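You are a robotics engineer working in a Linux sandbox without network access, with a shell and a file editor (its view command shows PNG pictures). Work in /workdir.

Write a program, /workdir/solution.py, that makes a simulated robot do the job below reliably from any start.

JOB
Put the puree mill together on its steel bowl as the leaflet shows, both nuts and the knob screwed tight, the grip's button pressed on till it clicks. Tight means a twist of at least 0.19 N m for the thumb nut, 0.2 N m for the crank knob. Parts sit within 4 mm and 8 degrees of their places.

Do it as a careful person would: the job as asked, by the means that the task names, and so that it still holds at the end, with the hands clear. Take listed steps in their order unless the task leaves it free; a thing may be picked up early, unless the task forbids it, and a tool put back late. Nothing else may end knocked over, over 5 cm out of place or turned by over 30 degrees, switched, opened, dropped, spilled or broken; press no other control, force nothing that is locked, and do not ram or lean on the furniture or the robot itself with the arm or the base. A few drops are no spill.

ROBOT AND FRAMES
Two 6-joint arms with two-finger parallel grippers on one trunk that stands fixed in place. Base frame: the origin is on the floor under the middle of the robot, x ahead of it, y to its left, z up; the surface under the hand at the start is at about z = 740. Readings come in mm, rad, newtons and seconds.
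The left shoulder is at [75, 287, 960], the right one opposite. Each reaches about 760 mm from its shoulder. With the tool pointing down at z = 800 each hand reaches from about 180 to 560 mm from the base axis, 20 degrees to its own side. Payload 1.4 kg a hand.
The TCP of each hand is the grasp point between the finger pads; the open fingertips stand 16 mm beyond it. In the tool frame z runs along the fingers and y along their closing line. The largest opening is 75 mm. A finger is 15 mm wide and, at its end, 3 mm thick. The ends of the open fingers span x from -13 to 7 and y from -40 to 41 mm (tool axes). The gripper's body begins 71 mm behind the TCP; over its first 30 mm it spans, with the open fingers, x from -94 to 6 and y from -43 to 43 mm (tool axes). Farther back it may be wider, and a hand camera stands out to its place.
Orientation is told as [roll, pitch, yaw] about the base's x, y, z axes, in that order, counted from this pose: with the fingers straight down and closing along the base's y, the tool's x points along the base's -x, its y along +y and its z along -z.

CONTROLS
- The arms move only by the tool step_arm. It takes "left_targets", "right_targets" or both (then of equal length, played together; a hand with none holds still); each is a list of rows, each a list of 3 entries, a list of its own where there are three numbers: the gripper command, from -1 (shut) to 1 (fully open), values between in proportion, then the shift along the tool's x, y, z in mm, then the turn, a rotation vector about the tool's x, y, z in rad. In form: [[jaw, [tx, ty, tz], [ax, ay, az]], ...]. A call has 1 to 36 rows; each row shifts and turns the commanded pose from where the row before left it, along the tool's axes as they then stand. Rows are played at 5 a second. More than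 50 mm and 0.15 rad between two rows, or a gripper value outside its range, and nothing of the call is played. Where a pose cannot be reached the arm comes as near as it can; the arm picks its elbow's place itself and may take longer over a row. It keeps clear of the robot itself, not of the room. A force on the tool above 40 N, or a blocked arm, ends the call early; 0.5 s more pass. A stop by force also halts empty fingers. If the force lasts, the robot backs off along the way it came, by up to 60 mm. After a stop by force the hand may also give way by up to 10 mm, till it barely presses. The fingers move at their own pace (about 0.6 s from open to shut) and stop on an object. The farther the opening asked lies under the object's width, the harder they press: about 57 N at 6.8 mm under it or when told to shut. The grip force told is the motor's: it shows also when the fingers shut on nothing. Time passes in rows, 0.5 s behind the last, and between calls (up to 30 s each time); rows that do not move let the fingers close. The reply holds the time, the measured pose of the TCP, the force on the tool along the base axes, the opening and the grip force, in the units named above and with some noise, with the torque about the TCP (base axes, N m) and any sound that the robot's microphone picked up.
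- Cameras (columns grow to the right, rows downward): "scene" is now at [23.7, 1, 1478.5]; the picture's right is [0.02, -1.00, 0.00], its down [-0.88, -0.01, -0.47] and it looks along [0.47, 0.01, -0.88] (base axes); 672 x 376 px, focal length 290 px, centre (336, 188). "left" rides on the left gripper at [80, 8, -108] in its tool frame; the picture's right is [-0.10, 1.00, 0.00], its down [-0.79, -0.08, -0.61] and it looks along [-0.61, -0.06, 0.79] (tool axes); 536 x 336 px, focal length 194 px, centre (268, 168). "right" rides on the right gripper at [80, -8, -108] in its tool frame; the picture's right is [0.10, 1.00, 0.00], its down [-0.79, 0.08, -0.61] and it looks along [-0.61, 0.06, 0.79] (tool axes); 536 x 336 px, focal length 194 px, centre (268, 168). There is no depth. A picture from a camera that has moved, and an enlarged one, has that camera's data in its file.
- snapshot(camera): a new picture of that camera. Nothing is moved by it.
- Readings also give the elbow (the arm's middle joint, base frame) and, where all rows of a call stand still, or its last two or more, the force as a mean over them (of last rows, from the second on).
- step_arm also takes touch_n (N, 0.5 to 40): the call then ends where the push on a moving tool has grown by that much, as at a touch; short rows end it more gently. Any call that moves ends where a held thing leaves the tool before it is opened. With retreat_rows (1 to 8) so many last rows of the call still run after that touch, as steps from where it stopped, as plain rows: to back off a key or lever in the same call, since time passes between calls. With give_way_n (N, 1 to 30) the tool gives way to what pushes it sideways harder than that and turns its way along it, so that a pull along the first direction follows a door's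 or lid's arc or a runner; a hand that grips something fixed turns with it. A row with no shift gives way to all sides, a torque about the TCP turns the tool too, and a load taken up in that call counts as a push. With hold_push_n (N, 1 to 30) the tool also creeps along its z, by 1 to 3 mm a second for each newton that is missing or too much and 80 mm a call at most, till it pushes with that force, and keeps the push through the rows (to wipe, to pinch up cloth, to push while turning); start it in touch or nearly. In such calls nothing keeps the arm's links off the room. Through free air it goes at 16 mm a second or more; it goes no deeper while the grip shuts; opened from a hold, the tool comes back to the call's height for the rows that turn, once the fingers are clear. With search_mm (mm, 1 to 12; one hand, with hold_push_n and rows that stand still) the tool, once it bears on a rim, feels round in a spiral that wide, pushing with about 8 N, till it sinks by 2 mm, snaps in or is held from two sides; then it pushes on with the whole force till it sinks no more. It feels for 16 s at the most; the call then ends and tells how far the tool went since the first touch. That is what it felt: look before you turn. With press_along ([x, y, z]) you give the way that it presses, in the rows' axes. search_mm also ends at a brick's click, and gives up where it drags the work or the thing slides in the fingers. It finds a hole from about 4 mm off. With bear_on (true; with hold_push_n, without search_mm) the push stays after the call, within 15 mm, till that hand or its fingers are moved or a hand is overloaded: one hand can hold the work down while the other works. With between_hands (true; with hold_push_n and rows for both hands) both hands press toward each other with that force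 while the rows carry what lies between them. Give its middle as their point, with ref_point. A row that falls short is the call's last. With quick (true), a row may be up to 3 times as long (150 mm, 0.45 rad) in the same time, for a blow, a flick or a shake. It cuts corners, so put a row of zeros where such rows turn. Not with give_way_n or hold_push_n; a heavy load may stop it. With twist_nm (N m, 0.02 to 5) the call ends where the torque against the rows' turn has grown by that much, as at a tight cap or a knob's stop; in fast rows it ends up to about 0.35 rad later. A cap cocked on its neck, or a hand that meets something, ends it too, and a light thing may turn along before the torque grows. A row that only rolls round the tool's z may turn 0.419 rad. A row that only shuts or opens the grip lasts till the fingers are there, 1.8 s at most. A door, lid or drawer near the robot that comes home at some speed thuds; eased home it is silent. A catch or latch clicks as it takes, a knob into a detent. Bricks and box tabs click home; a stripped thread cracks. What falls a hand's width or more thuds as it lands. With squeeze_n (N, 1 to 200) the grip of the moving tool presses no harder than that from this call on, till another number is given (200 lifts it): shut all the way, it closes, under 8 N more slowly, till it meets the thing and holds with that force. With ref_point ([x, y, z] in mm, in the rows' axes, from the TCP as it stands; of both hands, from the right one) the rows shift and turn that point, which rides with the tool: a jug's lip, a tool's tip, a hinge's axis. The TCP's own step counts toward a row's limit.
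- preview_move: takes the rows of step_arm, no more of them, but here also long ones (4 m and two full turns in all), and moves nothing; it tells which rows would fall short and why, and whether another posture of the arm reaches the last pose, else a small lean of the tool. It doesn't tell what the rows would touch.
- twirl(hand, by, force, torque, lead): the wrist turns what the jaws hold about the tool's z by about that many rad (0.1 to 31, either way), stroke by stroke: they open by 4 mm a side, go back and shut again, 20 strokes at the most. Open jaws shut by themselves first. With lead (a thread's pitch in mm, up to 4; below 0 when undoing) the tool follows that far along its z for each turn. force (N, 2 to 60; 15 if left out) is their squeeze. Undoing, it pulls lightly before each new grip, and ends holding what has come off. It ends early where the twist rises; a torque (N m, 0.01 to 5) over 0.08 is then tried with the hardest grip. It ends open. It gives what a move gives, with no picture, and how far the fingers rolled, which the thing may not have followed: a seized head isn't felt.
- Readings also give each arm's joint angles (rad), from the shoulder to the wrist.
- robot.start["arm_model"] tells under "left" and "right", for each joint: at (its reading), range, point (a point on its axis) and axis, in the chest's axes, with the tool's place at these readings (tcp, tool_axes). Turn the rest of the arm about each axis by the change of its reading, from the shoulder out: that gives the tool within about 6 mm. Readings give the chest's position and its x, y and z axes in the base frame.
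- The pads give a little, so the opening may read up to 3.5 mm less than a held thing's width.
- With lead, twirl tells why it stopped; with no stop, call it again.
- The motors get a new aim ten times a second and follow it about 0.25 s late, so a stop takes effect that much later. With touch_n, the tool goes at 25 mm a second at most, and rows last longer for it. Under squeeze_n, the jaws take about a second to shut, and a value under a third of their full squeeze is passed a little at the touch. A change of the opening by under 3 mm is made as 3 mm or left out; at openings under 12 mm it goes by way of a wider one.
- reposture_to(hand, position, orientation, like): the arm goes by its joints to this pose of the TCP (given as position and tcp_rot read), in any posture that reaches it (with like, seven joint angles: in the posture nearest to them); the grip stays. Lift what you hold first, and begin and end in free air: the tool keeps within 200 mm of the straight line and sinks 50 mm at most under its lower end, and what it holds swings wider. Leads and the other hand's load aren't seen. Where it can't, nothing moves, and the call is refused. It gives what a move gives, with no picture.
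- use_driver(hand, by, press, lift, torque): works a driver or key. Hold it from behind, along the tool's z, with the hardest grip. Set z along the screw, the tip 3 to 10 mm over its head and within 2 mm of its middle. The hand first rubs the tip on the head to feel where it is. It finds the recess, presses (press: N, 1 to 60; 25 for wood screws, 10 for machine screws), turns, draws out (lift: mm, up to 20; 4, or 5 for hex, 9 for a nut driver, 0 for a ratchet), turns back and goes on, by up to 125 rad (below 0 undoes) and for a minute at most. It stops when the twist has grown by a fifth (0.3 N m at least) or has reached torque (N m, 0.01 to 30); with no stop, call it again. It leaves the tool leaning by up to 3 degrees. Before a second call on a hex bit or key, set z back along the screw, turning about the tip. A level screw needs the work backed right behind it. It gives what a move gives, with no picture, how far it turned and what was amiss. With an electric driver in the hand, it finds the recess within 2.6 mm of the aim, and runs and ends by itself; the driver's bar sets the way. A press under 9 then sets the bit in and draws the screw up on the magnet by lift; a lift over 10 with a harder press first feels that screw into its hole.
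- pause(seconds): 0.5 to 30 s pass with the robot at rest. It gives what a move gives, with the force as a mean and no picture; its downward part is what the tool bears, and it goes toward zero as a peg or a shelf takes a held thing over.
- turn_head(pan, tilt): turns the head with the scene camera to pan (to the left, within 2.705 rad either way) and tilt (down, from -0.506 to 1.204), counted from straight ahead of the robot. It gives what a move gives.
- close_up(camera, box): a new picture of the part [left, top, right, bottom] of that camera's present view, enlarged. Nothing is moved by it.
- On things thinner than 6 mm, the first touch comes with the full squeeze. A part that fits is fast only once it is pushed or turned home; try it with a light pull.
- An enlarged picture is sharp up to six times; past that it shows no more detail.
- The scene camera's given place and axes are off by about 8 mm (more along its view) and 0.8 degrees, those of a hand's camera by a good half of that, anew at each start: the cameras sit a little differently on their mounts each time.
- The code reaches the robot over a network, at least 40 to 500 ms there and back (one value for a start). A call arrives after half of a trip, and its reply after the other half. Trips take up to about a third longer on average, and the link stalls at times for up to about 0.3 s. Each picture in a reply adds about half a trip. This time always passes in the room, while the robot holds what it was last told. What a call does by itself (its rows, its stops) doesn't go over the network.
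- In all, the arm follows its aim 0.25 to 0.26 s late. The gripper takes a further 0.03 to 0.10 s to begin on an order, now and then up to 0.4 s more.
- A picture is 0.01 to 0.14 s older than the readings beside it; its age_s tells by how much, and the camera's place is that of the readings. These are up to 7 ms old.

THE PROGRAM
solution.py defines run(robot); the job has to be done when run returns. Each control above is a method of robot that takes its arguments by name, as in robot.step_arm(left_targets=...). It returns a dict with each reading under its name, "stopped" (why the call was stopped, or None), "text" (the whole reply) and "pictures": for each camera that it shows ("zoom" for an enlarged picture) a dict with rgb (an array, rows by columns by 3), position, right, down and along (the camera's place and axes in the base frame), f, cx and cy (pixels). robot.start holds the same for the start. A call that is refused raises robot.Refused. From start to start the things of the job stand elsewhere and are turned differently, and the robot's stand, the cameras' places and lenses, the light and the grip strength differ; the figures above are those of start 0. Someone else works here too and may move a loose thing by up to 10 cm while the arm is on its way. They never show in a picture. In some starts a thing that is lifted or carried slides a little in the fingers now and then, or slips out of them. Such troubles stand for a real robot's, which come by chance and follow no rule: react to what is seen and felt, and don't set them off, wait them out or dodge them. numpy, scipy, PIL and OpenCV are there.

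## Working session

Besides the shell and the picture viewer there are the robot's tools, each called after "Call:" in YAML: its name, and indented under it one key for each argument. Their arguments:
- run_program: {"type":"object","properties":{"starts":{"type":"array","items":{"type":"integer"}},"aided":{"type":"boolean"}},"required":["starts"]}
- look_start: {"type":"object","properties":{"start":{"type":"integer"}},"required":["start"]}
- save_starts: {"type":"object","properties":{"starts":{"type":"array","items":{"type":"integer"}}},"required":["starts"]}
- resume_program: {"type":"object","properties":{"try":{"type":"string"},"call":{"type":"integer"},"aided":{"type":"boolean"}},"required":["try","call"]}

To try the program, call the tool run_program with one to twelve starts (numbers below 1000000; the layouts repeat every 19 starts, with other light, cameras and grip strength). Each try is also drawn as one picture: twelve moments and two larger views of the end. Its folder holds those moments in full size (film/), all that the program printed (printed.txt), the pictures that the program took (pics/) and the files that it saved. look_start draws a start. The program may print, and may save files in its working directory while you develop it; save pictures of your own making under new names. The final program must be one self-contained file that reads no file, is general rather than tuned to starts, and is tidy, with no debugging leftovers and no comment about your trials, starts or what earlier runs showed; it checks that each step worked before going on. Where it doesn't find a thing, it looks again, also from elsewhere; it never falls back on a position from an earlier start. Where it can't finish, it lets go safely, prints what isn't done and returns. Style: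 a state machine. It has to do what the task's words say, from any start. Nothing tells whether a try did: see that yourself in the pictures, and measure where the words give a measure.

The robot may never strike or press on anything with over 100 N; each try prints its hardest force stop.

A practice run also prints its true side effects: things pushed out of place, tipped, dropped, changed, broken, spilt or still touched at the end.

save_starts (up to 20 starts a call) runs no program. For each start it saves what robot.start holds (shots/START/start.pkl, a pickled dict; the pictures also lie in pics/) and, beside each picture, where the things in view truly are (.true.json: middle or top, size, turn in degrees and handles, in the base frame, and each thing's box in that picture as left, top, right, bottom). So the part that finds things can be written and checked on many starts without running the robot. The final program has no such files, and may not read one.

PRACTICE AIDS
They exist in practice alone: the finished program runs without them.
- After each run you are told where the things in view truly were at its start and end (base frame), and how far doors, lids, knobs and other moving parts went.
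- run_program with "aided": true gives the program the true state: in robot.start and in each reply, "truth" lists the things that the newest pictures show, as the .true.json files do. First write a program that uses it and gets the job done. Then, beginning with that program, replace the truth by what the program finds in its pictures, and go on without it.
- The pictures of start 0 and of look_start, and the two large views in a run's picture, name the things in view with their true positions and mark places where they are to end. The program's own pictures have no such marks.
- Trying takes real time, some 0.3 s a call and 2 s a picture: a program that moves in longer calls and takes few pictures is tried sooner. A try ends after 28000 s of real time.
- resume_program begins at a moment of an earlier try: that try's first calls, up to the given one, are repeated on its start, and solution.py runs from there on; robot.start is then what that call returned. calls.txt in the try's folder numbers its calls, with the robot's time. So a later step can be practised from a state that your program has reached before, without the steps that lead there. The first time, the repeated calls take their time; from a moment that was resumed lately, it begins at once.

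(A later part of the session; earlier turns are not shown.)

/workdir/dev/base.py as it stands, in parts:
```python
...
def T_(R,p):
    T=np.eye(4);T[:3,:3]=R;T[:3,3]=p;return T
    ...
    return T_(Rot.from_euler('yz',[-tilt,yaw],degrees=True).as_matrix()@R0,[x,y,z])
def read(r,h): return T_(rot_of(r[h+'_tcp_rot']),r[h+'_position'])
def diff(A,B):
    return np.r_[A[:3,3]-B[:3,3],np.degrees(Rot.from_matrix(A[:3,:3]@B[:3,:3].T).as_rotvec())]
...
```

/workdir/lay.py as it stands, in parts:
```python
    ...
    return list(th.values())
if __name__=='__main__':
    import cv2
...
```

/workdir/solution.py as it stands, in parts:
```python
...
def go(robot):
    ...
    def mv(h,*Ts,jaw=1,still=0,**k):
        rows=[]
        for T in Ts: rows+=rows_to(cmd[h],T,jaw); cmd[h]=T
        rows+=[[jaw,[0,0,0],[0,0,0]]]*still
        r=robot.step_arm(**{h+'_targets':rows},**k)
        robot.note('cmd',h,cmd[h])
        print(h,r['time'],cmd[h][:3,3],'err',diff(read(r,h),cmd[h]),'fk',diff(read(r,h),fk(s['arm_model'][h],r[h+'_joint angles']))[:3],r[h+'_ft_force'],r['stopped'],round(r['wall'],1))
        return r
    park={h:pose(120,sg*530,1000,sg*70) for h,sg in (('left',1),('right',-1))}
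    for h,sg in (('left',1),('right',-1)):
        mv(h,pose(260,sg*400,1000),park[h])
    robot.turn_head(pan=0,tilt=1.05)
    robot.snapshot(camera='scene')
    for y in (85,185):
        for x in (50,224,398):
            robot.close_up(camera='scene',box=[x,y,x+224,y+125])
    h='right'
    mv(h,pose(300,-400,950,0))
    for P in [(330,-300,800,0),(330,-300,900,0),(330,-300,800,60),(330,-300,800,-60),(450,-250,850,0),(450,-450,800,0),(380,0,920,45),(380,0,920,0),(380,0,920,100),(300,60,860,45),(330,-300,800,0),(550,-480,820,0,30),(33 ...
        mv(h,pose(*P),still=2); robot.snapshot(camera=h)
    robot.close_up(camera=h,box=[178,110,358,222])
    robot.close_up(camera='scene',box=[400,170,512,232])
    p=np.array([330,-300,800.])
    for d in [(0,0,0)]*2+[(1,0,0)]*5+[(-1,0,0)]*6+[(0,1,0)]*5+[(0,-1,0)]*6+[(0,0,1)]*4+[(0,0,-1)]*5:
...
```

```bash
cd /workdir; ls runs; head -c 5000 runs/003_start0/printed.txt
```

```text
002_start0
003_start0
left 4.4 [ 120.  530. 1000.] err [-2.   -3.2   0.2  -0.27  0.1  -0.21] fk [ 0.31  0.08 -0.16] [-0.8, -3.0, -1.3] None 2.5
right 8.6 [ 120. -530. 1000.] err [ 0.3   1.3   0.3  -0.15  0.07  0.61] fk [-0.12  0.15 -0.22] [1.2, 2.2, 0.8] None 2.3
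right 13.4 [ 300. -400.  950.] err [-3.5   0.    1.3   0.    0.29 -0.23] fk [-0.14  0.13 -0.01] [-2.7, -0.7, 0.5] None 1.6
right 15.5 [ 330. -300.  800.] err [-0.1  -0.4   4.6   0.29 -0.11  0.23] fk [-0.01 -0.09  0.38] [-0.6, 0.4, 0.9] None 1.2
right 17.2 [ 330. -300.  900.] err [-0.5   1.    0.7   0.29  0.57  0.17] fk [-0.45  0.28 -0.15] [-0.2, -0.7, -0.9] None 0.9
right 20.2 [ 330. -300.  800.] err [-0.1  -0.4   1.1   0.07 -0.11 -0.07] fk [ 0.35 -0.15  0.28] [0.7, -0.8, 2.0] None 1.7
right 24.8 [ 330. -300.  800.] err [ 0.7   1.1  -0.1  -0.16  0.04  0.58] fk [ 0.05  0.07 -0.06] [0.2, -0.8, 0.7] None 2.4
right 27.7 [ 450. -250.  850.] err [ 0.   -1.1   2.    0.11 -0.29 -0.23] fk [-0.1  -0.37  0.24] [-2.2, -0.9, 0.3] None 1.7
right 30.1 [ 450. -450.  800.] err [ 1.5  -1.    1.6  -0.4  -0.11 -0.11] fk [-0.35  0.05  0.3 ] [-3.2, 0.8, 0.9] None 1.3
right 33.7 [380.   0. 920.] err [-1.1   0.2   3.8  -0.    0.16  0.21] fk [-0.28  0.08 -0.14] [-3.0, -2.4, -1.0] None 2.0
right 36.2 [380.   0. 920.] err [-1.3   0.6   0.7  -0.29  0.29  0.29] fk [ 0.23 -0.13 -0.54] [6.2, 7.5, 2.2] None 1.4
right 40.2 [380.   0. 920.] err [-0.3  -1.4  -1.7  -0.33  0.23 -0.19] fk [-0.18  0.05 -0.  ] [-2.3, -2.5, -1.1] None 2.4
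right 43.0 [300.  60. 860.] err [ 0.   -1.1   3.    0.37 -0.2   0.44] fk [-0.23 -0.1  -0.34] [0.3, -0.4, 0.9] None 1.5
right 46.2 [ 330. -300.  800.] err [ 1.9  -0.5   3.4  -0.23 -0.29 -0.  ] fk [-0.43  0.02 -0.22] [0.3, 0.3, 0.2] None 1.8
right 48.9 [ 550. -480.  820.] err [ 1.6   0.2   5.7  -0.15 -0.02 -0.32] fk [-0.3  -0.56 -0.08] [-4.9, 3.1, 0.1] None 1.6
right 51.7 [ 330. -300.  800.] err [ 0.9   2.1  -1.7   0.52 -0.11  0.4 ] fk [ 0.01 -0.06 -0.11] [2.1, 0.0, 0.0] None 1.5
right 53.0 [ 330. -300.  800.] err [ 0.9   2.1  -1.7   0.52 -0.11  0.4 ] fk [ 0.01 -0.06 -0.11] [1.6, -0.2, -0.1] None 0.5
right 54.0 [ 330. -300.  800.] err [ 0.9   2.1  -1.7   0.52 -0.11  0.4 ] fk [ 0.01 -0.06 -0.11] [2.1, 0.6, -1.0] None 0.5
right 54.9 [ 331. -300.  800.] err [-0.3   1.7  -1.8   0.29  0.    0.29] fk [ 0.05  0.16 -0.25] [-1.5, -0.5, 0.1] None 0.5
right 55.9 [ 332. -300.  800.] err [-2.2   1.7  -1.6   0.29  0.23  0.29] fk [ 0.11  0.17 -0.22] [-0.1, -0.7, -1.1] None 0.5
right 56.9 [ 333. -300.  800.] err [-1.3   1.7  -0.3   0.29  0.    0.29] fk [-0.09  0.16 -0.09] [-0.9, -0.2, -0.1] None 0.5
right 57.8 [ 334. -300.  800.] err [-0.7   1.3   0.4   0.29 -0.11  0.17] fk [-0.03  0.03 -0.11] [-2.9, -0.6, 1.1] None 0.5
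right 58.8 [ 335. -300.  800.] err [ 0.    0.9   0.7   0.29 -0.17  0.12] fk [0.21 0.18 0.03] [-4.5, 0.4, 1.3] None 0.5
right 59.8 [ 334. -300.  800.] err [ 1.1   1.3   0.8   0.29 -0.17  0.17] fk [-0.25  0.02 -0.34] [-1.7, 0.0, -0.5] None 0.5
right 60.7 [ 333. -300.  800.] err [ 1.3   1.7   0.6   0.29 -0.11  0.17] fk [ 0.16  0.07 -0.09] [-0.5, -0.9, 0.8] None 0.5
right 61.7 [ 332. -300.  800.] err [ 0.9   2.   -0.2   0.29  0.    0.17] fk [0.69 0.37 0.1 ] [1.1, -1.2, -0.4] None 0.5
right 62.7 [ 331. -300.  800.] err [ 1.    1.4  -0.2   0.29  0.12  0.17] fk [-0.13  0.13 -0.26] [2.3, -0.4, -1.5] None 0.5
right 63.6 [ 330. -300.  800.] err [-0.4   1.5  -0.4   0.29  0.29  0.11] fk [0.14 0.15 0.21] [2.2, 0.1, -0.3] None 0.5
right 64.6 [ 329. -300.  800.] err [-0.1   1.3  -0.5   0.29  0.4   0.11] fk [ 0.25 -0.05  0.4 ] [2.1, -0.7, -0.5] None 0.5
right 65.6 [ 329. -299.  800.] err [-0.9   0.8  -0.6   0.29  0.4   0.23] fk [-0.46  0.18 -0.17] [1.6, -0.5, -0.8] None 0.6
right 66.5 [ 329. -298.  800.] err [-0.9  -0.1  -0.6   0.29  0.4   0.23] fk [ 0.02  0.28 -0.26] [1.8, 0.2, -1.4] None 0.6
right 67.5 [ 329. -297.  800.] err [-0.9   0.1  -0.5   0.29  0.4   0.29] fk [ 0.03  0.28 -0.16] [1.0, 0.0, -0.2] None 0.5
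right 68.5 [ 329. -296.  800.] err [-1.    0.2  -0.6   0.29  0.4   0.17] fk [0.26 0.4  0.24] [0.2, 0.1, -0.3] None 0.5
right 69.4 [ 329. -295.  800.] err [-1.    0.4  -0.5   0.29  0.4   0.17] fk [0.28 0.4  0.34] [0.5, 0.2, 0.2] None 0.6
right 70.4 [ 329. -296.  800.] err [-1.    1.4  -0.5   0.29  0.4   0.17] fk [-0.04  0.4  -0.16] [2.0, -0.4, -0.7] None 0.5
right 71.4 [ 329. -297.  800.] err [-1.1   2.   -0.5   0.29  0.4   0.17] fk [-0.14 -0.   -0.16] [1.4, 0.3, -0.2] None 0.5
right 72.3 [ 329. -298.  800.] err [-0.9   1.9  -0.6   0.29  0.4   0.11] fk [ 0.04  0.37 -0.26] [1.9, 0.7, -1.0] None 0.5
right 73.3 [ 329. -299.  800.] err [-1.    1.7  -0.8   0.29  0.4   0.11] fk [-0.07  0.42 -0.46] [1.5, 0.0, 0.0] None 0.5
right 74.3 [ 329. -300.  800.] err [-1.1   1.7  -0.6   0.29  0.4   0.11] fk [-0.66  0.08 -0.17] [1.0, 0.6, -0.9] None 0.5
right 75.2 [ 329. -301.  800.] err [-1.    1.5  -0.6   0.29  0.4   0.11] fk [-0.56 -0.18 -0.16] [0.7, 0.4, -0.8] None 0.5
right 76.2 [ 329. -301.  801.] err [-0.8   1.7  -1.2   0.29  0.29  0.11] fk [-0.2   0.02 -0.35] [1.8, 0.5, -0.9] None 0.5
right 77.2
```

```bash
cd /workdir && cat > dev/reg0.py <<'EOF'
from base import *
import cv2
from scipy.optimize import least_squares
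class Cam:
    def __init__(s,p):
        s.rgb=p['rgb'];s.f=p['f'];s.c=np.array([p['cx'],p['cy']])-0.5
        s.T=T_(Rot.from_matrix(np.c_[p['right'],p['down'],p['along']]).as_matrix(),p['position']);s.T0=s.T.copy()
    @property
    def K(s): return np.array([[s.f,0,s.c[0]],[0,s.f,s.c[1]],[0,0,1]])
    def proj(s,P,T=None):
        T=s.T if T is None else T
        d=(np.asarray(P,float)-T[:3,3])@T[:3,:3]
        return s.c+s.f*d[...,:2]/d[...,2:]
    def ray(s,uv):
        uv=np.asarray(uv,float);d=np.concatenate([(uv-s.c)/s.f,np.ones(uv.shape[:-1]+(1,))],-1)
        return d@s.T[:3,:3].T
    def hit(s,uv,z):
        d=s.ray(uv);return s.T[:3,3]+d*((z-s.T[2,3])/d[...,2:])
    def H(s,z=740):
        R=s.T[:3,:3].T
        return s.K@np.c_[R[:,0],R[:,1],R@(np.array([0,0,z])-s.T[:3,3])]
# map: col = 750-y ; row = 900-x
M=np.array([[0,-1,900],[-1,0,750],[0,0,1.]]);SZ=(1500,800)
def warp(c,img=None):
    return cv2.warpPerspective(c.rgb if img is None else img,c.H()@M,SZ,flags=cv2.INTER_LINEAR|cv2.WARP_INVERSE_MAP)
if __name__=='__main__':
    L=pickle.load(open('/workdir/runs/003_start0/log.pkl','rb'))
    cams=[Cam(list(r['pictures'].values())[0]) for n,k,r in L if n in('snapshot','close_up')]
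    acc=np.zeros((800,1500,3));w=np.zeros((800,1500,1))
    for c in cams[1:7]:
        print(c.f,c.c,c.rgb.shape)
        m=(warp(c,np.ones(c.rgb.shape[:2],np.float32))>0.999)[...,None]
        acc+=warp(c)*m;w+=m
    mp=(acc/np.maximum(w,1)).astype(np.uint8)
    def bp(i):
        g=np.log(i.astype(np.float32).mean(2)+5);return cv2.GaussianBlur(g,(0,0),1)-cv2.GaussianBlur(g,(0,0),5)
    hw=warp(cams[8])
    out=np.vstack([mp[100:750],np.hstack([np.repeat(np.clip(128+bp(x)*2500,0,255).astype(np.uint8)[350:750,700:1450,None],3,2) for x in(mp,hw)])])
    out=np.vstack([out,np.hstack([cams[7].rgb,cams[13].rgb,cams[20].rgb])[:,:1500]])
    cv2.imwrite('/workdir/m.png',out[...,::-1])
EOF
cd dev && python3 reg0.py
```

```text
870.7 [857.5 309. ] (376, 672, 3)
870.7 [335.5 309. ] (376, 672, 3)
870.7 [-186.5  309. ] (376, 672, 3)
870.7 [857.5   9. ] (376, 672, 3)
870.7 [335.5   9. ] (376, 672, 3)
870.7 [-186.5    9. ] (376, 672, 3)
```

View /workdir/m.png

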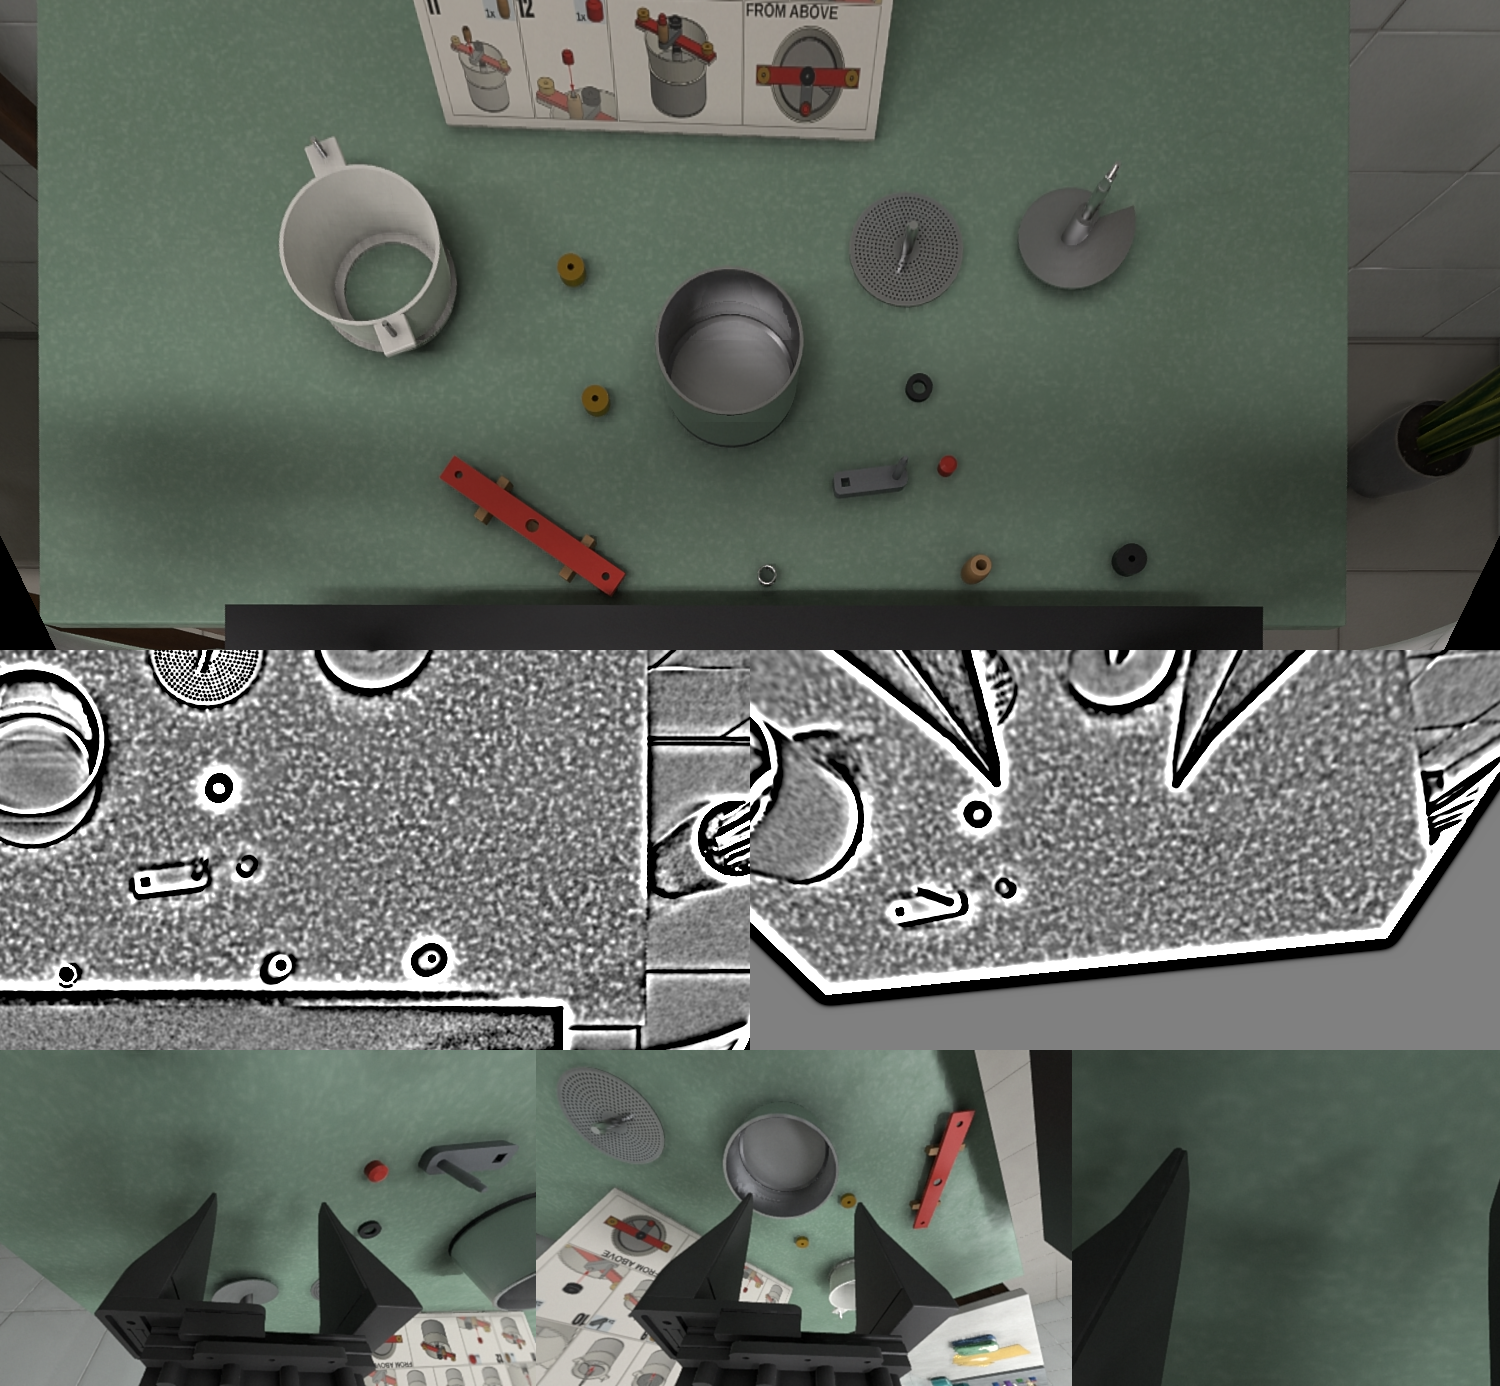

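```bash
cd /workdir && cat > dev/reg1.py <<'EOF'
from reg0 import *
def green(rgb):
    g=cv2.GaussianBlur(rgb.astype(np.float32),(0,0),1.0)+3
    return np.log(g[...,1])-0.5*(np.log(g[...,0])+np.log(g[...,2]))
def speckle(img,valid):
    m=((green(img)>0.08)&valid).astype(np.uint8)
    g=np.log(img.astype(np.float32).mean(2)+5)
    s=cv2.GaussianBlur(g,(0,0),1.0)
    m&=(np.abs(s-cv2.GaussianBlur(g,(0,0),2.5))<0.09)
    m=cv2.erode(m,np.ones((5,5),np.uint8)).astype(np.float32)
    nb=lambda a,sg: cv2.GaussianBlur(a*m,(0,0),sg)/np.maximum(cv2.GaussianBlur(m,(0,0),sg),1e-3)
    d=s-nb(s,3.5)
    d=np.clip(d/np.sqrt(nb(d*d,8)+1e-6),-2.5,2.5)*m
    return d,m
def build(cams):
    acc=np.zeros((800,1500),np.float32);w=np.zeros((800,1500),np.float32)
    for c in cams:
        d,m=speckle(warp(c),warp(c,np.ones(c.rgb.shape[:2],np.float32))>0.999)
        acc+=d;w+=m
    return acc/np.maximum(w,1),w>0
def matches(c,mp,rad,half=18,step=24):
    v=np.ones(c.rgb.shape[:2],np.float32); v[235:]=0
    d,m=speckle(warp(c),warp(c,v)>0.999)
    cov=cv2.blur(m,(2*half+1,)*2)
    out=[]
    e=half+rad
    for r in range(e,800-e-1,step):
        for q in range(e,1500-e-1,step):
            if cov[r,q]<0.8: continue
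            s=cv2.matchTemplate(mp[r-e:r+e+1,q-e:q+e+1],d[r-half:r+half+1,q-half:q+half+1],cv2.TM_CCORR)/((2*half+1)**2*cov[r,q])
            i,j=np.unravel_index(s.argmax(),s.shape)
            if min(i,j)==0 or max(i,j)==2*rad or s[i,j]<0.25: continue
            sub=lambda a,b,c_:0.5*(a-c_)/(a-2*b+c_)
            out.append([900-r,750-q,900-(r+i-rad+sub(*s[i-1:i+2,j])),750-(q+j-rad+sub(*s[i,j-1:j+2])),s[i,j]])
    out=np.array(out)
    z=np.full((len(out),1),740.)
    return c.proj(np.c_[out[:,:2],z]),np.c_[out[:,2:4],z],out[:,4]
def moved(T,x):
    return T_(Rot.from_rotvec(x[3:]).as_matrix()@T[:3,:3],T[:3,3]+x[:3])
def locate(c,mp):
    uv,P,s=matches(c,mp,50)
    H,inl=cv2.findHomography(c.hit(uv,740)[:,:2],P[:,:2],cv2.RANSAC,2.0)
    inl=inl.ravel()>0; n0=(inl.sum(),len(inl))
    uv,P=uv[inl],P[inl]
    for it in range(3):
        if it: uv,P,s=matches(c,mp,4,half=14,step=16)
        r=least_squares(lambda x:(c.proj(P,moved(c.T,x))-uv).ravel(),np.zeros(6),loss='soft_l1',f_scale=0.3,x_scale=[1,1,1,.005,.005,.005])
        c.T=moved(c.T,r.x)
    e=np.linalg.norm(r.fun.reshape(-1,2),axis=1)
    k=e<1
    return uv[k],P[k],(n0,k.sum(),len(k),round(np.median(e),2),round(np.median(s),2))
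CAM={h:None for h in('left','right')}
if __name__=='__main__':
    import sys
    L=pickle.load(open(sys.argv[1]+'/log.pkl','rb'))
    sc=[Cam(list(r['pictures'].values())[0]) for n,k,r in L if n=='close_up'][:6]
    obs=[]
    for n,k,r in L:
        if n=='step_arm': last=r
        if n=='note': cmd=k[2]
        if n=='snapshot' and k['camera']!='scene': obs.append((k['camera'],Cam(r['pictures'][k['camera']]),last,cmd))
    mp,_=build(sc)
    sub=obs[:12]+obs[-8:]
    data=[]
    for h,c,r,cmd in sub:
        t=time.time();uv,P,info=locate(c,mp);data.append((uv,sc[0].proj(P)))
    # scene tilt
    T0=sc[0].T.copy()
    def res(x):
        sc[0].T=moved(T0,np.r_[0,0,0,x[:2],0]);o=[]
        for i,((h,c,r,cmd),(uv,us)) in enumerate(zip(sub,data)):
            o.append((c.proj(sc[0].hit(us[::3],740),moved(c.T,x[2+6*i:8+6*i]))-uv[::3]).ravel())
        return np.concatenate(o)
    r=least_squares(res,np.zeros(2+6*len(sub)),x_scale='jac')
    print('tilt',np.degrees(r.x[:2]),np.std(r.fun),np.std(res(0*r.x)))
    for c in sc: c.T=moved(T0,np.r_[0,0,0,r.x[:2],0])
    mp,_=build(sc)
    out=[]
    for h,c,r,cmd in obs:
        c.T=c.T0.copy()
        t=time.time();uv,P,info=locate(c,mp)
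        Tr=read(r,h);Tt=c.T@np.linalg.inv(c.T0)@Tr
        print(h[0],cmd[:3,3],'true-read',diff(Tt,Tr),'t-cmd',diff(Tt,cmd)[:3],*info[0],*info[1:],round(time.time()-t,1))
        out.append((h,np.array(r[h+'_joint angles']),Tr,Tt,cmd))
    pickle.dump((L[0][2]['arm_model'],out),open(sys.argv[1]+'/poses.pkl','wb'))
EOF
cd dev && python3 reg1.py ../runs/003_start0
```

```text
tilt [-0.24  0.33] 0.19032855095408263 0.23135423194304444
r [ 330. -300.  800.] true-read [ 2.34  0.14 -3.66  2.86 -3.39 -2.91] t-cmd [ 2.24 -0.26  0.94] 126 132 311 311 0.13 0.77 0.4
r [ 330. -300.  900.] true-read [ 2.32  0.49 -4.16  2.86 -3.37 -2.93] t-cmd [ 1.82  1.49 -3.46] 231 268 699 708 0.11 0.73 0.7
r [ 330. -300.  800.] true-read [ 0.79  2.07 -4.36  2.91 -3.19 -2.96] t-cmd [ 0.69  1.67 -3.26] 88 104 242 255 0.16 0.68 0.4
r [ 330. -300.  800.] true-read [ 3.45 -2.34 -0.9   2.62 -3.83 -2.82] t-cmd [ 4.15 -1.24 -1.  ] 102 128 317 322 0.13 0.73 0.4
r [ 450. -250.  850.] true-read [ 2.73 -0.57 -3.71  3.05 -2.92 -2.93] t-cmd [ 2.73 -1.67 -1.71] 207 220 536 537 0.11 0.75 0.5
r [ 450. -450.  800.] true-read [ 2.65 -5.64 -5.45  1.75 -3.91 -2.78] t-cmd [ 4.15 -6.64 -3.85] 97 98 249 250 0.13 0.78 0.4
r [380.   0. 920.] true-read [-1.44 10.72 -7.62  3.53 -0.41 -2.53] t-cmd [-2.54 10.92 -3.82] 189 243 610 616 0.15 0.64 0.6
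r [380.   0. 920.] true-read [-2.37  7.85 -4.27  3.69 -0.8  -2.68] t-cmd [-3.67  8.45 -3.57] 231 303 740 744 0.13 0.68 0.6
r [380.   0. 920.] true-read [-3.92  7.74 -6.32  3.52 -0.63 -3.03] t-cmd [-4.22  6.34 -8.02] 157 178 450 463 0.14 0.65 0.5
r [300.  60. 860.] true-read [-3.89  9.12 -6.24  3.44  0.11 -2.92] t-cmd [-3.89  8.02 -3.24] 139 152 354 364 0.13 0.71 0.4
r [ 330. -300.  800.] true-read [ 2.57  0.34 -3.82  2.78 -3.34 -2.85] t-cmd [ 4.47 -0.16 -0.42] 128 131 311 312 0.15 0.77 0.4
r [ 550. -480.  820.] true-read [ 3.5  -6.53  3.4   2.35 -3.64 -1.18] t-cmd [ 5.1  -6.33  9.1 ] 71 126 404 407 0.15 0.66 0.5
r [ 330. -300.  800.] true-read [ 2.55  0.39 -3.9   2.86 -3.35 -2.92] t-cmd [ 3.45  2.49 -5.6 ] 119 121 297 297 0.13 0.77 0.4
r [ 330. -300.  800.] true-read [ 2.61  0.39 -3.89  2.86 -3.32 -2.92] t-cmd [ 3.51  2.49 -5.59] 120 121 298 298 0.13 0.77 0.4
r [ 330. -300.  800.] true-read [ 2.59  0.4  -3.88  2.86 -3.32 -2.92] t-cmd [ 3.49  2.5  -5.58] 119 121 297 298 0.13 0.77 0.4
r [ 331. -300.  800.] true-read [ 2.74  0.52 -3.9   2.91 -3.38 -2.87] t-cmd [ 2.44  2.22 -5.7 ] 120 121 294 295 0.14 0.77 0.4
r [ 332. -300.  800.] true-read [ 2.5   0.26 -4.15  2.85 -3.37 -2.91] t-cmd [ 0.3   1.96 -5.75] 120 121 290 292 0.14 0.78 0.4
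r [ 333. -300.  800.] true-read [ 2.72  0.21 -3.82  2.85 -3.38 -2.91] t-cmd [ 1.42  1.91 -4.12] 119 121 298 298 0.14 0.77 0.4
r [ 334. -300.  800.] true-read [ 2.44  0.57 -3.75  2.87 -3.35 -2.86] t-cmd [ 1.74  1.87 -3.35] 120 123 299 299 0.12 0.77 0.4
r [ 335. -300.  800.] true-read [ 2.62  0.64 -3.89  2.85 -3.4  -2.87] t-cmd [ 2.62  1.54 -3.19] 121 125 298 301 0.14 0.77 0.4
r [ 334. -300.  800.] true-read [ 2.71  0.66 -3.85  2.85 -3.36 -2.84] t-cmd [ 3.81  1.96 -3.05] 122 125 298 301 0.13 0.78 0.4
r [ 333. -300.  800.] true-read [ 2.58  0.49 -3.93  2.85 -3.35 -2.9 ] t-cmd [ 3.88  2.19 -3.33] 120 127 297 299 0.12 0.77 0.5
r [ 332. -300.  800.] true-read [ 2.53  0.09 -3.8   2.84 -3.33 -2.9 ] t-cmd [ 3.43  2.09 -4.  ] 120 123 299 299 0.12 0.77 0.4
r [ 331. -300.  800.] true-read [ 2.48  0.69 -3.89  2.86 -3.34 -2.86] t-cmd [ 3.48  2.09 -4.09] 119 121 297 297 0.14 0.77 0.4
r [ 330. -300.  800.] true-read [ 2.59  0.71 -3.85  2.86 -3.35 -2.84] t-cmd [ 2.19  2.21 -4.25] 119 121 295 298 0.14 0.77 0.4
r [ 329. -300.  800.] true-read [ 2.62  0.72 -3.95  2.83 -3.32 -2.86] t-cmd [ 2.52  2.02 -4.45] 121 123 295 296 0.13 0.78 0.4
r [ 329. -299.  800.] true-read [ 2.37  0.36 -3.95  2.84 -3.33 -2.93] t-cmd [ 1.47  1.16 -4.55] 122 125 292 293 0.13 0.78 0.4
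r [ 329. -298.  800.] true-read [ 2.38  0.36 -3.94  2.84 -3.33 -2.93] t-cmd [ 1.48  0.26 -4.54] 121 125 293 294 0.13 0.78 0.4
r [ 329. -297.  800.] true-read [ 2.53  0.22 -3.84  2.85 -3.31 -2.93] t-cmd [ 1.63  0.32 -4.34] 122 125 295 296 0.13 0.77 0.4
r [ 329. -296.  800.] true-read [ 2.32  0.29 -4.07  2.84 -3.34 -2.92] t-cmd [ 1.32  0.49 -4.67] 122 126 290 291 0.13 0.77 0.4
r [ 329. -295.  800.] true-read [ 2.37  0.41 -4.01  2.87 -3.31 -2.92] t-cmd [ 1.37  0.81 -4.51] 121 126 293 295 0.12 0.77 0.4
r [ 329. -296.  800.] true-read [ 2.34  0.4  -4.02  2.87 -3.3  -2.92] t-cmd [ 1.34  1.8  -4.52] 123 124 292 293 0.14 0.77 0.4
r [ 329. -297.  800.] true-read [ 2.32  0.71 -4.02  2.86 -3.3  -2.87] t-cmd [ 1.22  2.71 -4.52] 123 125 290 291 0.13 0.77 0.4
r [ 329. -298.  800.] true-read [ 2.45  1.84 -4.08  2.87 -3.32 -2.68] t-cmd [ 1.55  3.74 -4.68] 122 125 295 296 0.13 0.76 0.4
r [ 329. -299.  800.] true-read [ 2.32  1.85 -4.07  2.86 -3.29 -2.68] t-cmd [ 1.32  3.55 -4.87] 121 126 292 292 0.14 0.77 0.4
r [ 329. -300.  800.] true-read [ 2.34  1.83 -3.95  2.85 -3.32 -2.7 ] t-cmd [ 1.24  3.53 -4.55] 120 125 295 296 0.13 0.77 0.4
r [ 329. -301.  800.] true-read [ 2.53  1.72 -4.15  2.85 -3.34 -2.68] t-cmd [ 1.53  3.22 -4.75] 122 125 295 296 0.12 0.78 0.4
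r [ 329. -301.  801.] true-read [ 2.37  1.72 -3.98  2.84 -3.35 -2.68] t-cmd [ 1.57  3.42 -5.18] 123 126 298 299 0.14 0.77 0.4
r [ 329. -301.  802.] true-read [ 2.46  1.33 -3.87  2.84 -3.33 -2.7 ] t-cmd [ 1.66  2.83 -5.07] 124 129 296 297 0.13 0.79 0.5
r [ 329. -301.  803.] true-read [ 2.45  1.5  -4.05  2.85 -3.36 -2.68] t-cmd [ 1.25  2.1  -5.05] 126 129 308 309 0.13 0.77 0.4
r [ 329. -301.  804.] true-read [ 2.44  1.49 -3.96  2.85 -3.36 -2.66] t-cmd [ 1.74  2.09 -5.66] 125 129 308 308 0.13 0.77 0.5
r [ 329. -301.  803.] true-read [ 2.43  1.13 -3.96  2.85 -3.34 -2.73] t-cmd [ 1.93  2.43 -5.06] 126 128 305 305 0.13 0.77 0.4
r [ 329. -301.  802.] true-read [ 2.44  1.45 -3.97  2.85 -3.34 -2.68] t-cmd [ 1.84  2.35 -3.97] 126 128 307 307 0.13 0.77 0.4
r [ 329. -301.  801.] true-read [ 2.54  1.13 -3.76  2.84 -3.32 -2.73] t-cmd [ 2.14  2.33 -3.36] 126 129 304 305 0.13 0.76 0.4
r [ 329. -301.  800.] true-read [ 2.54  1.11 -3.77  2.85 -3.34 -2.73] t-cmd [ 2.04  2.31 -2.37] 125 129 304 305 0.13 0.77 0.5
r [ 329. -301.  799.] true-read [ 2.57  1.45 -3.77  2.85 -3.34 -2.67] t-cmd [ 2.37  2.35 -1.37] 125 127 301 303 0.13 0.78 0.4
l [330. 350. 800.] true-read [ 8.25  6.33  2.18 -1.99 -0.43  4.5 ] t-cmd [7.85 5.93 4.38] 111 116 282 286 0.19 0.73 0.4
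l [330. 350. 900.] true-read [ 8.56  5.79  2.15 -1.92 -0.46  4.44] t-cmd [6.86 4.39 0.85] 206 243 550 557 0.18 0.67 0.6
l [330. 350. 800.] true-read [ 4.79  8.7   3.41 -2.08 -0.54  4.19] t-cmd [4.69 9.   4.81] 92 95 224 230 0.2 0.68 0.4
l [330. 350. 800.] true-read [ 6.13  0.59  1.43 -2.03 -0.39  4.56] t-cmd [5.13 1.09 0.53] 77 82 187 194 0.19 0.71 0.4
l [380.   0. 920.] true-read [ 7.85  2.67 -0.95 -0.37  0.96  4.36] t-cmd [ 9.05  3.87 -0.35] 199 239 506 531 0.25 0.53 0.6
l [380.   0. 920.] true-read [ 7.77  6.98 -0.4  -0.24  1.05  4.26] t-cmd [ 5.67  6.08 -4.9 ] 246 289 609 634 0.22 0.56 0.6
l [380.   0. 920.] true-read [ 3.33  1.23 -2.32 -0.32  1.05  4.52] t-cmd [ 2.63  0.43 -5.72] 172 218 438 460 0.28 0.5 0.5
l [300. -60. 860.] true-read [ 7.76  5.14 -2.91  0.23  1.04  4.43] t-cmd [ 8.66  5.94 -1.11] 122 140 298 312 0.27 0.57 0.5
```

```bash
cd /workdir && cat > dev/reg2.py <<'EOF'
from reg1 import *
import sys
from scipy.sparse import lil_matrix
L=pickle.load(open(sys.argv[1]+'/log.pkl','rb'))
sc=[Cam(list(r['pictures'].values())[0]) for n,k,r in L if n=='close_up'][:6]
obs=[]
for n,k,r in L:
    if n=='step_arm': last=r
    if n=='note': cmd=k[2]
    if n=='snapshot' and k['camera']!='scene': obs.append((k['camera'],Cam(r['pictures'][k['camera']]),last,cmd))
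mp,_=build(sc)
sub=obs[:12]+obs[-8:]
data=[]
for h,c,r,cmd in sub:
    uv,P,info=locate(c,mp);data.append(((uv[::2]-c.c)/c.f,(sc[0].proj(P[::2])-sc[0].c)/sc[0].f))
T0=sc[0].T.copy()
def und(n,k): return n*(1+k[0]+k[3]*(n**2).sum(1,keepdims=True))+k[1:3]
def res(x,mask):
    k=x[2:14].reshape(3,4)*mask
    sc[0].T=moved(T0,np.r_[0,0,0,x[:2],0]);o=[]
    for i,((h,c,r,cmd),(n,ns)) in enumerate(zip(sub,data)):
        us=und(ns,k[0])*sc[0].f+sc[0].c; uv=und(n,k[1 if h=='left' else 2])*c.f+c.c
        o.append((c.proj(sc[0].hit(us,740),moved(c.T,x[14+6*i:20+6*i]))-uv).ravel())
    return np.concatenate(o+[x[2:14]*1e-2])
for mask in ([0,0,0,0],[1,0,0,0],[0,1,1,0],[0,0,0,1],[1,1,1,0],[1,1,1,1]):
    r=least_squares(res,np.zeros(14+6*len(sub)),x_scale='jac',args=(np.array(mask),),method='lm')
    print(mask,'tilt',np.degrees(r.x[:2]),np.std(r.fun)); print((r.x[2:14].reshape(3,4)*[100,200,200,100]).ravel())
EOF
cd dev && python3 reg2.py ../runs/003_start0
```

```text
[0, 0, 0, 0] tilt [-0.24  0.33] 0.19047979909087573
[0. 0. 0. 0. 0. 0. 0. 0. 0. 0. 0. 0.]
[1, 0, 0, 0] tilt [-0.25  0.31] 0.19014836777136868
[-0.16  0.    0.    0.   -0.11  0.    0.    0.   -0.06  0.    0.    0.  ]
[0, 1, 1, 0] tilt [-0.27  0.35] 0.19017187327860993
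[ 0.   -0.11 -0.14  0.    0.    0.08  0.14  0.    0.    0.01  0.07  0.  ]
[0, 0, 0, 1] tilt [-0.24  0.32] 0.19044706147553347
[0.   0.   0.   0.05 0.   0.   0.   0.01 0.   0.   0.   0.01]
[1, 1, 1, 0] tilt [-0.3   0.06] 0.18419445833717532
[ -1.15  -0.15   0.94   0.   -10.72   0.61 -17.81   0.    -0.26   0.05  -0.39   0.  ]
[1, 1, 1, 1] tilt [-0.3   0.06] 0.18407691004223503
[ -1.27  -0.15   1.02  -0.1  -10.84   0.62 -17.99  -0.02  -0.34   0.05  -0.48  -0.01]
```

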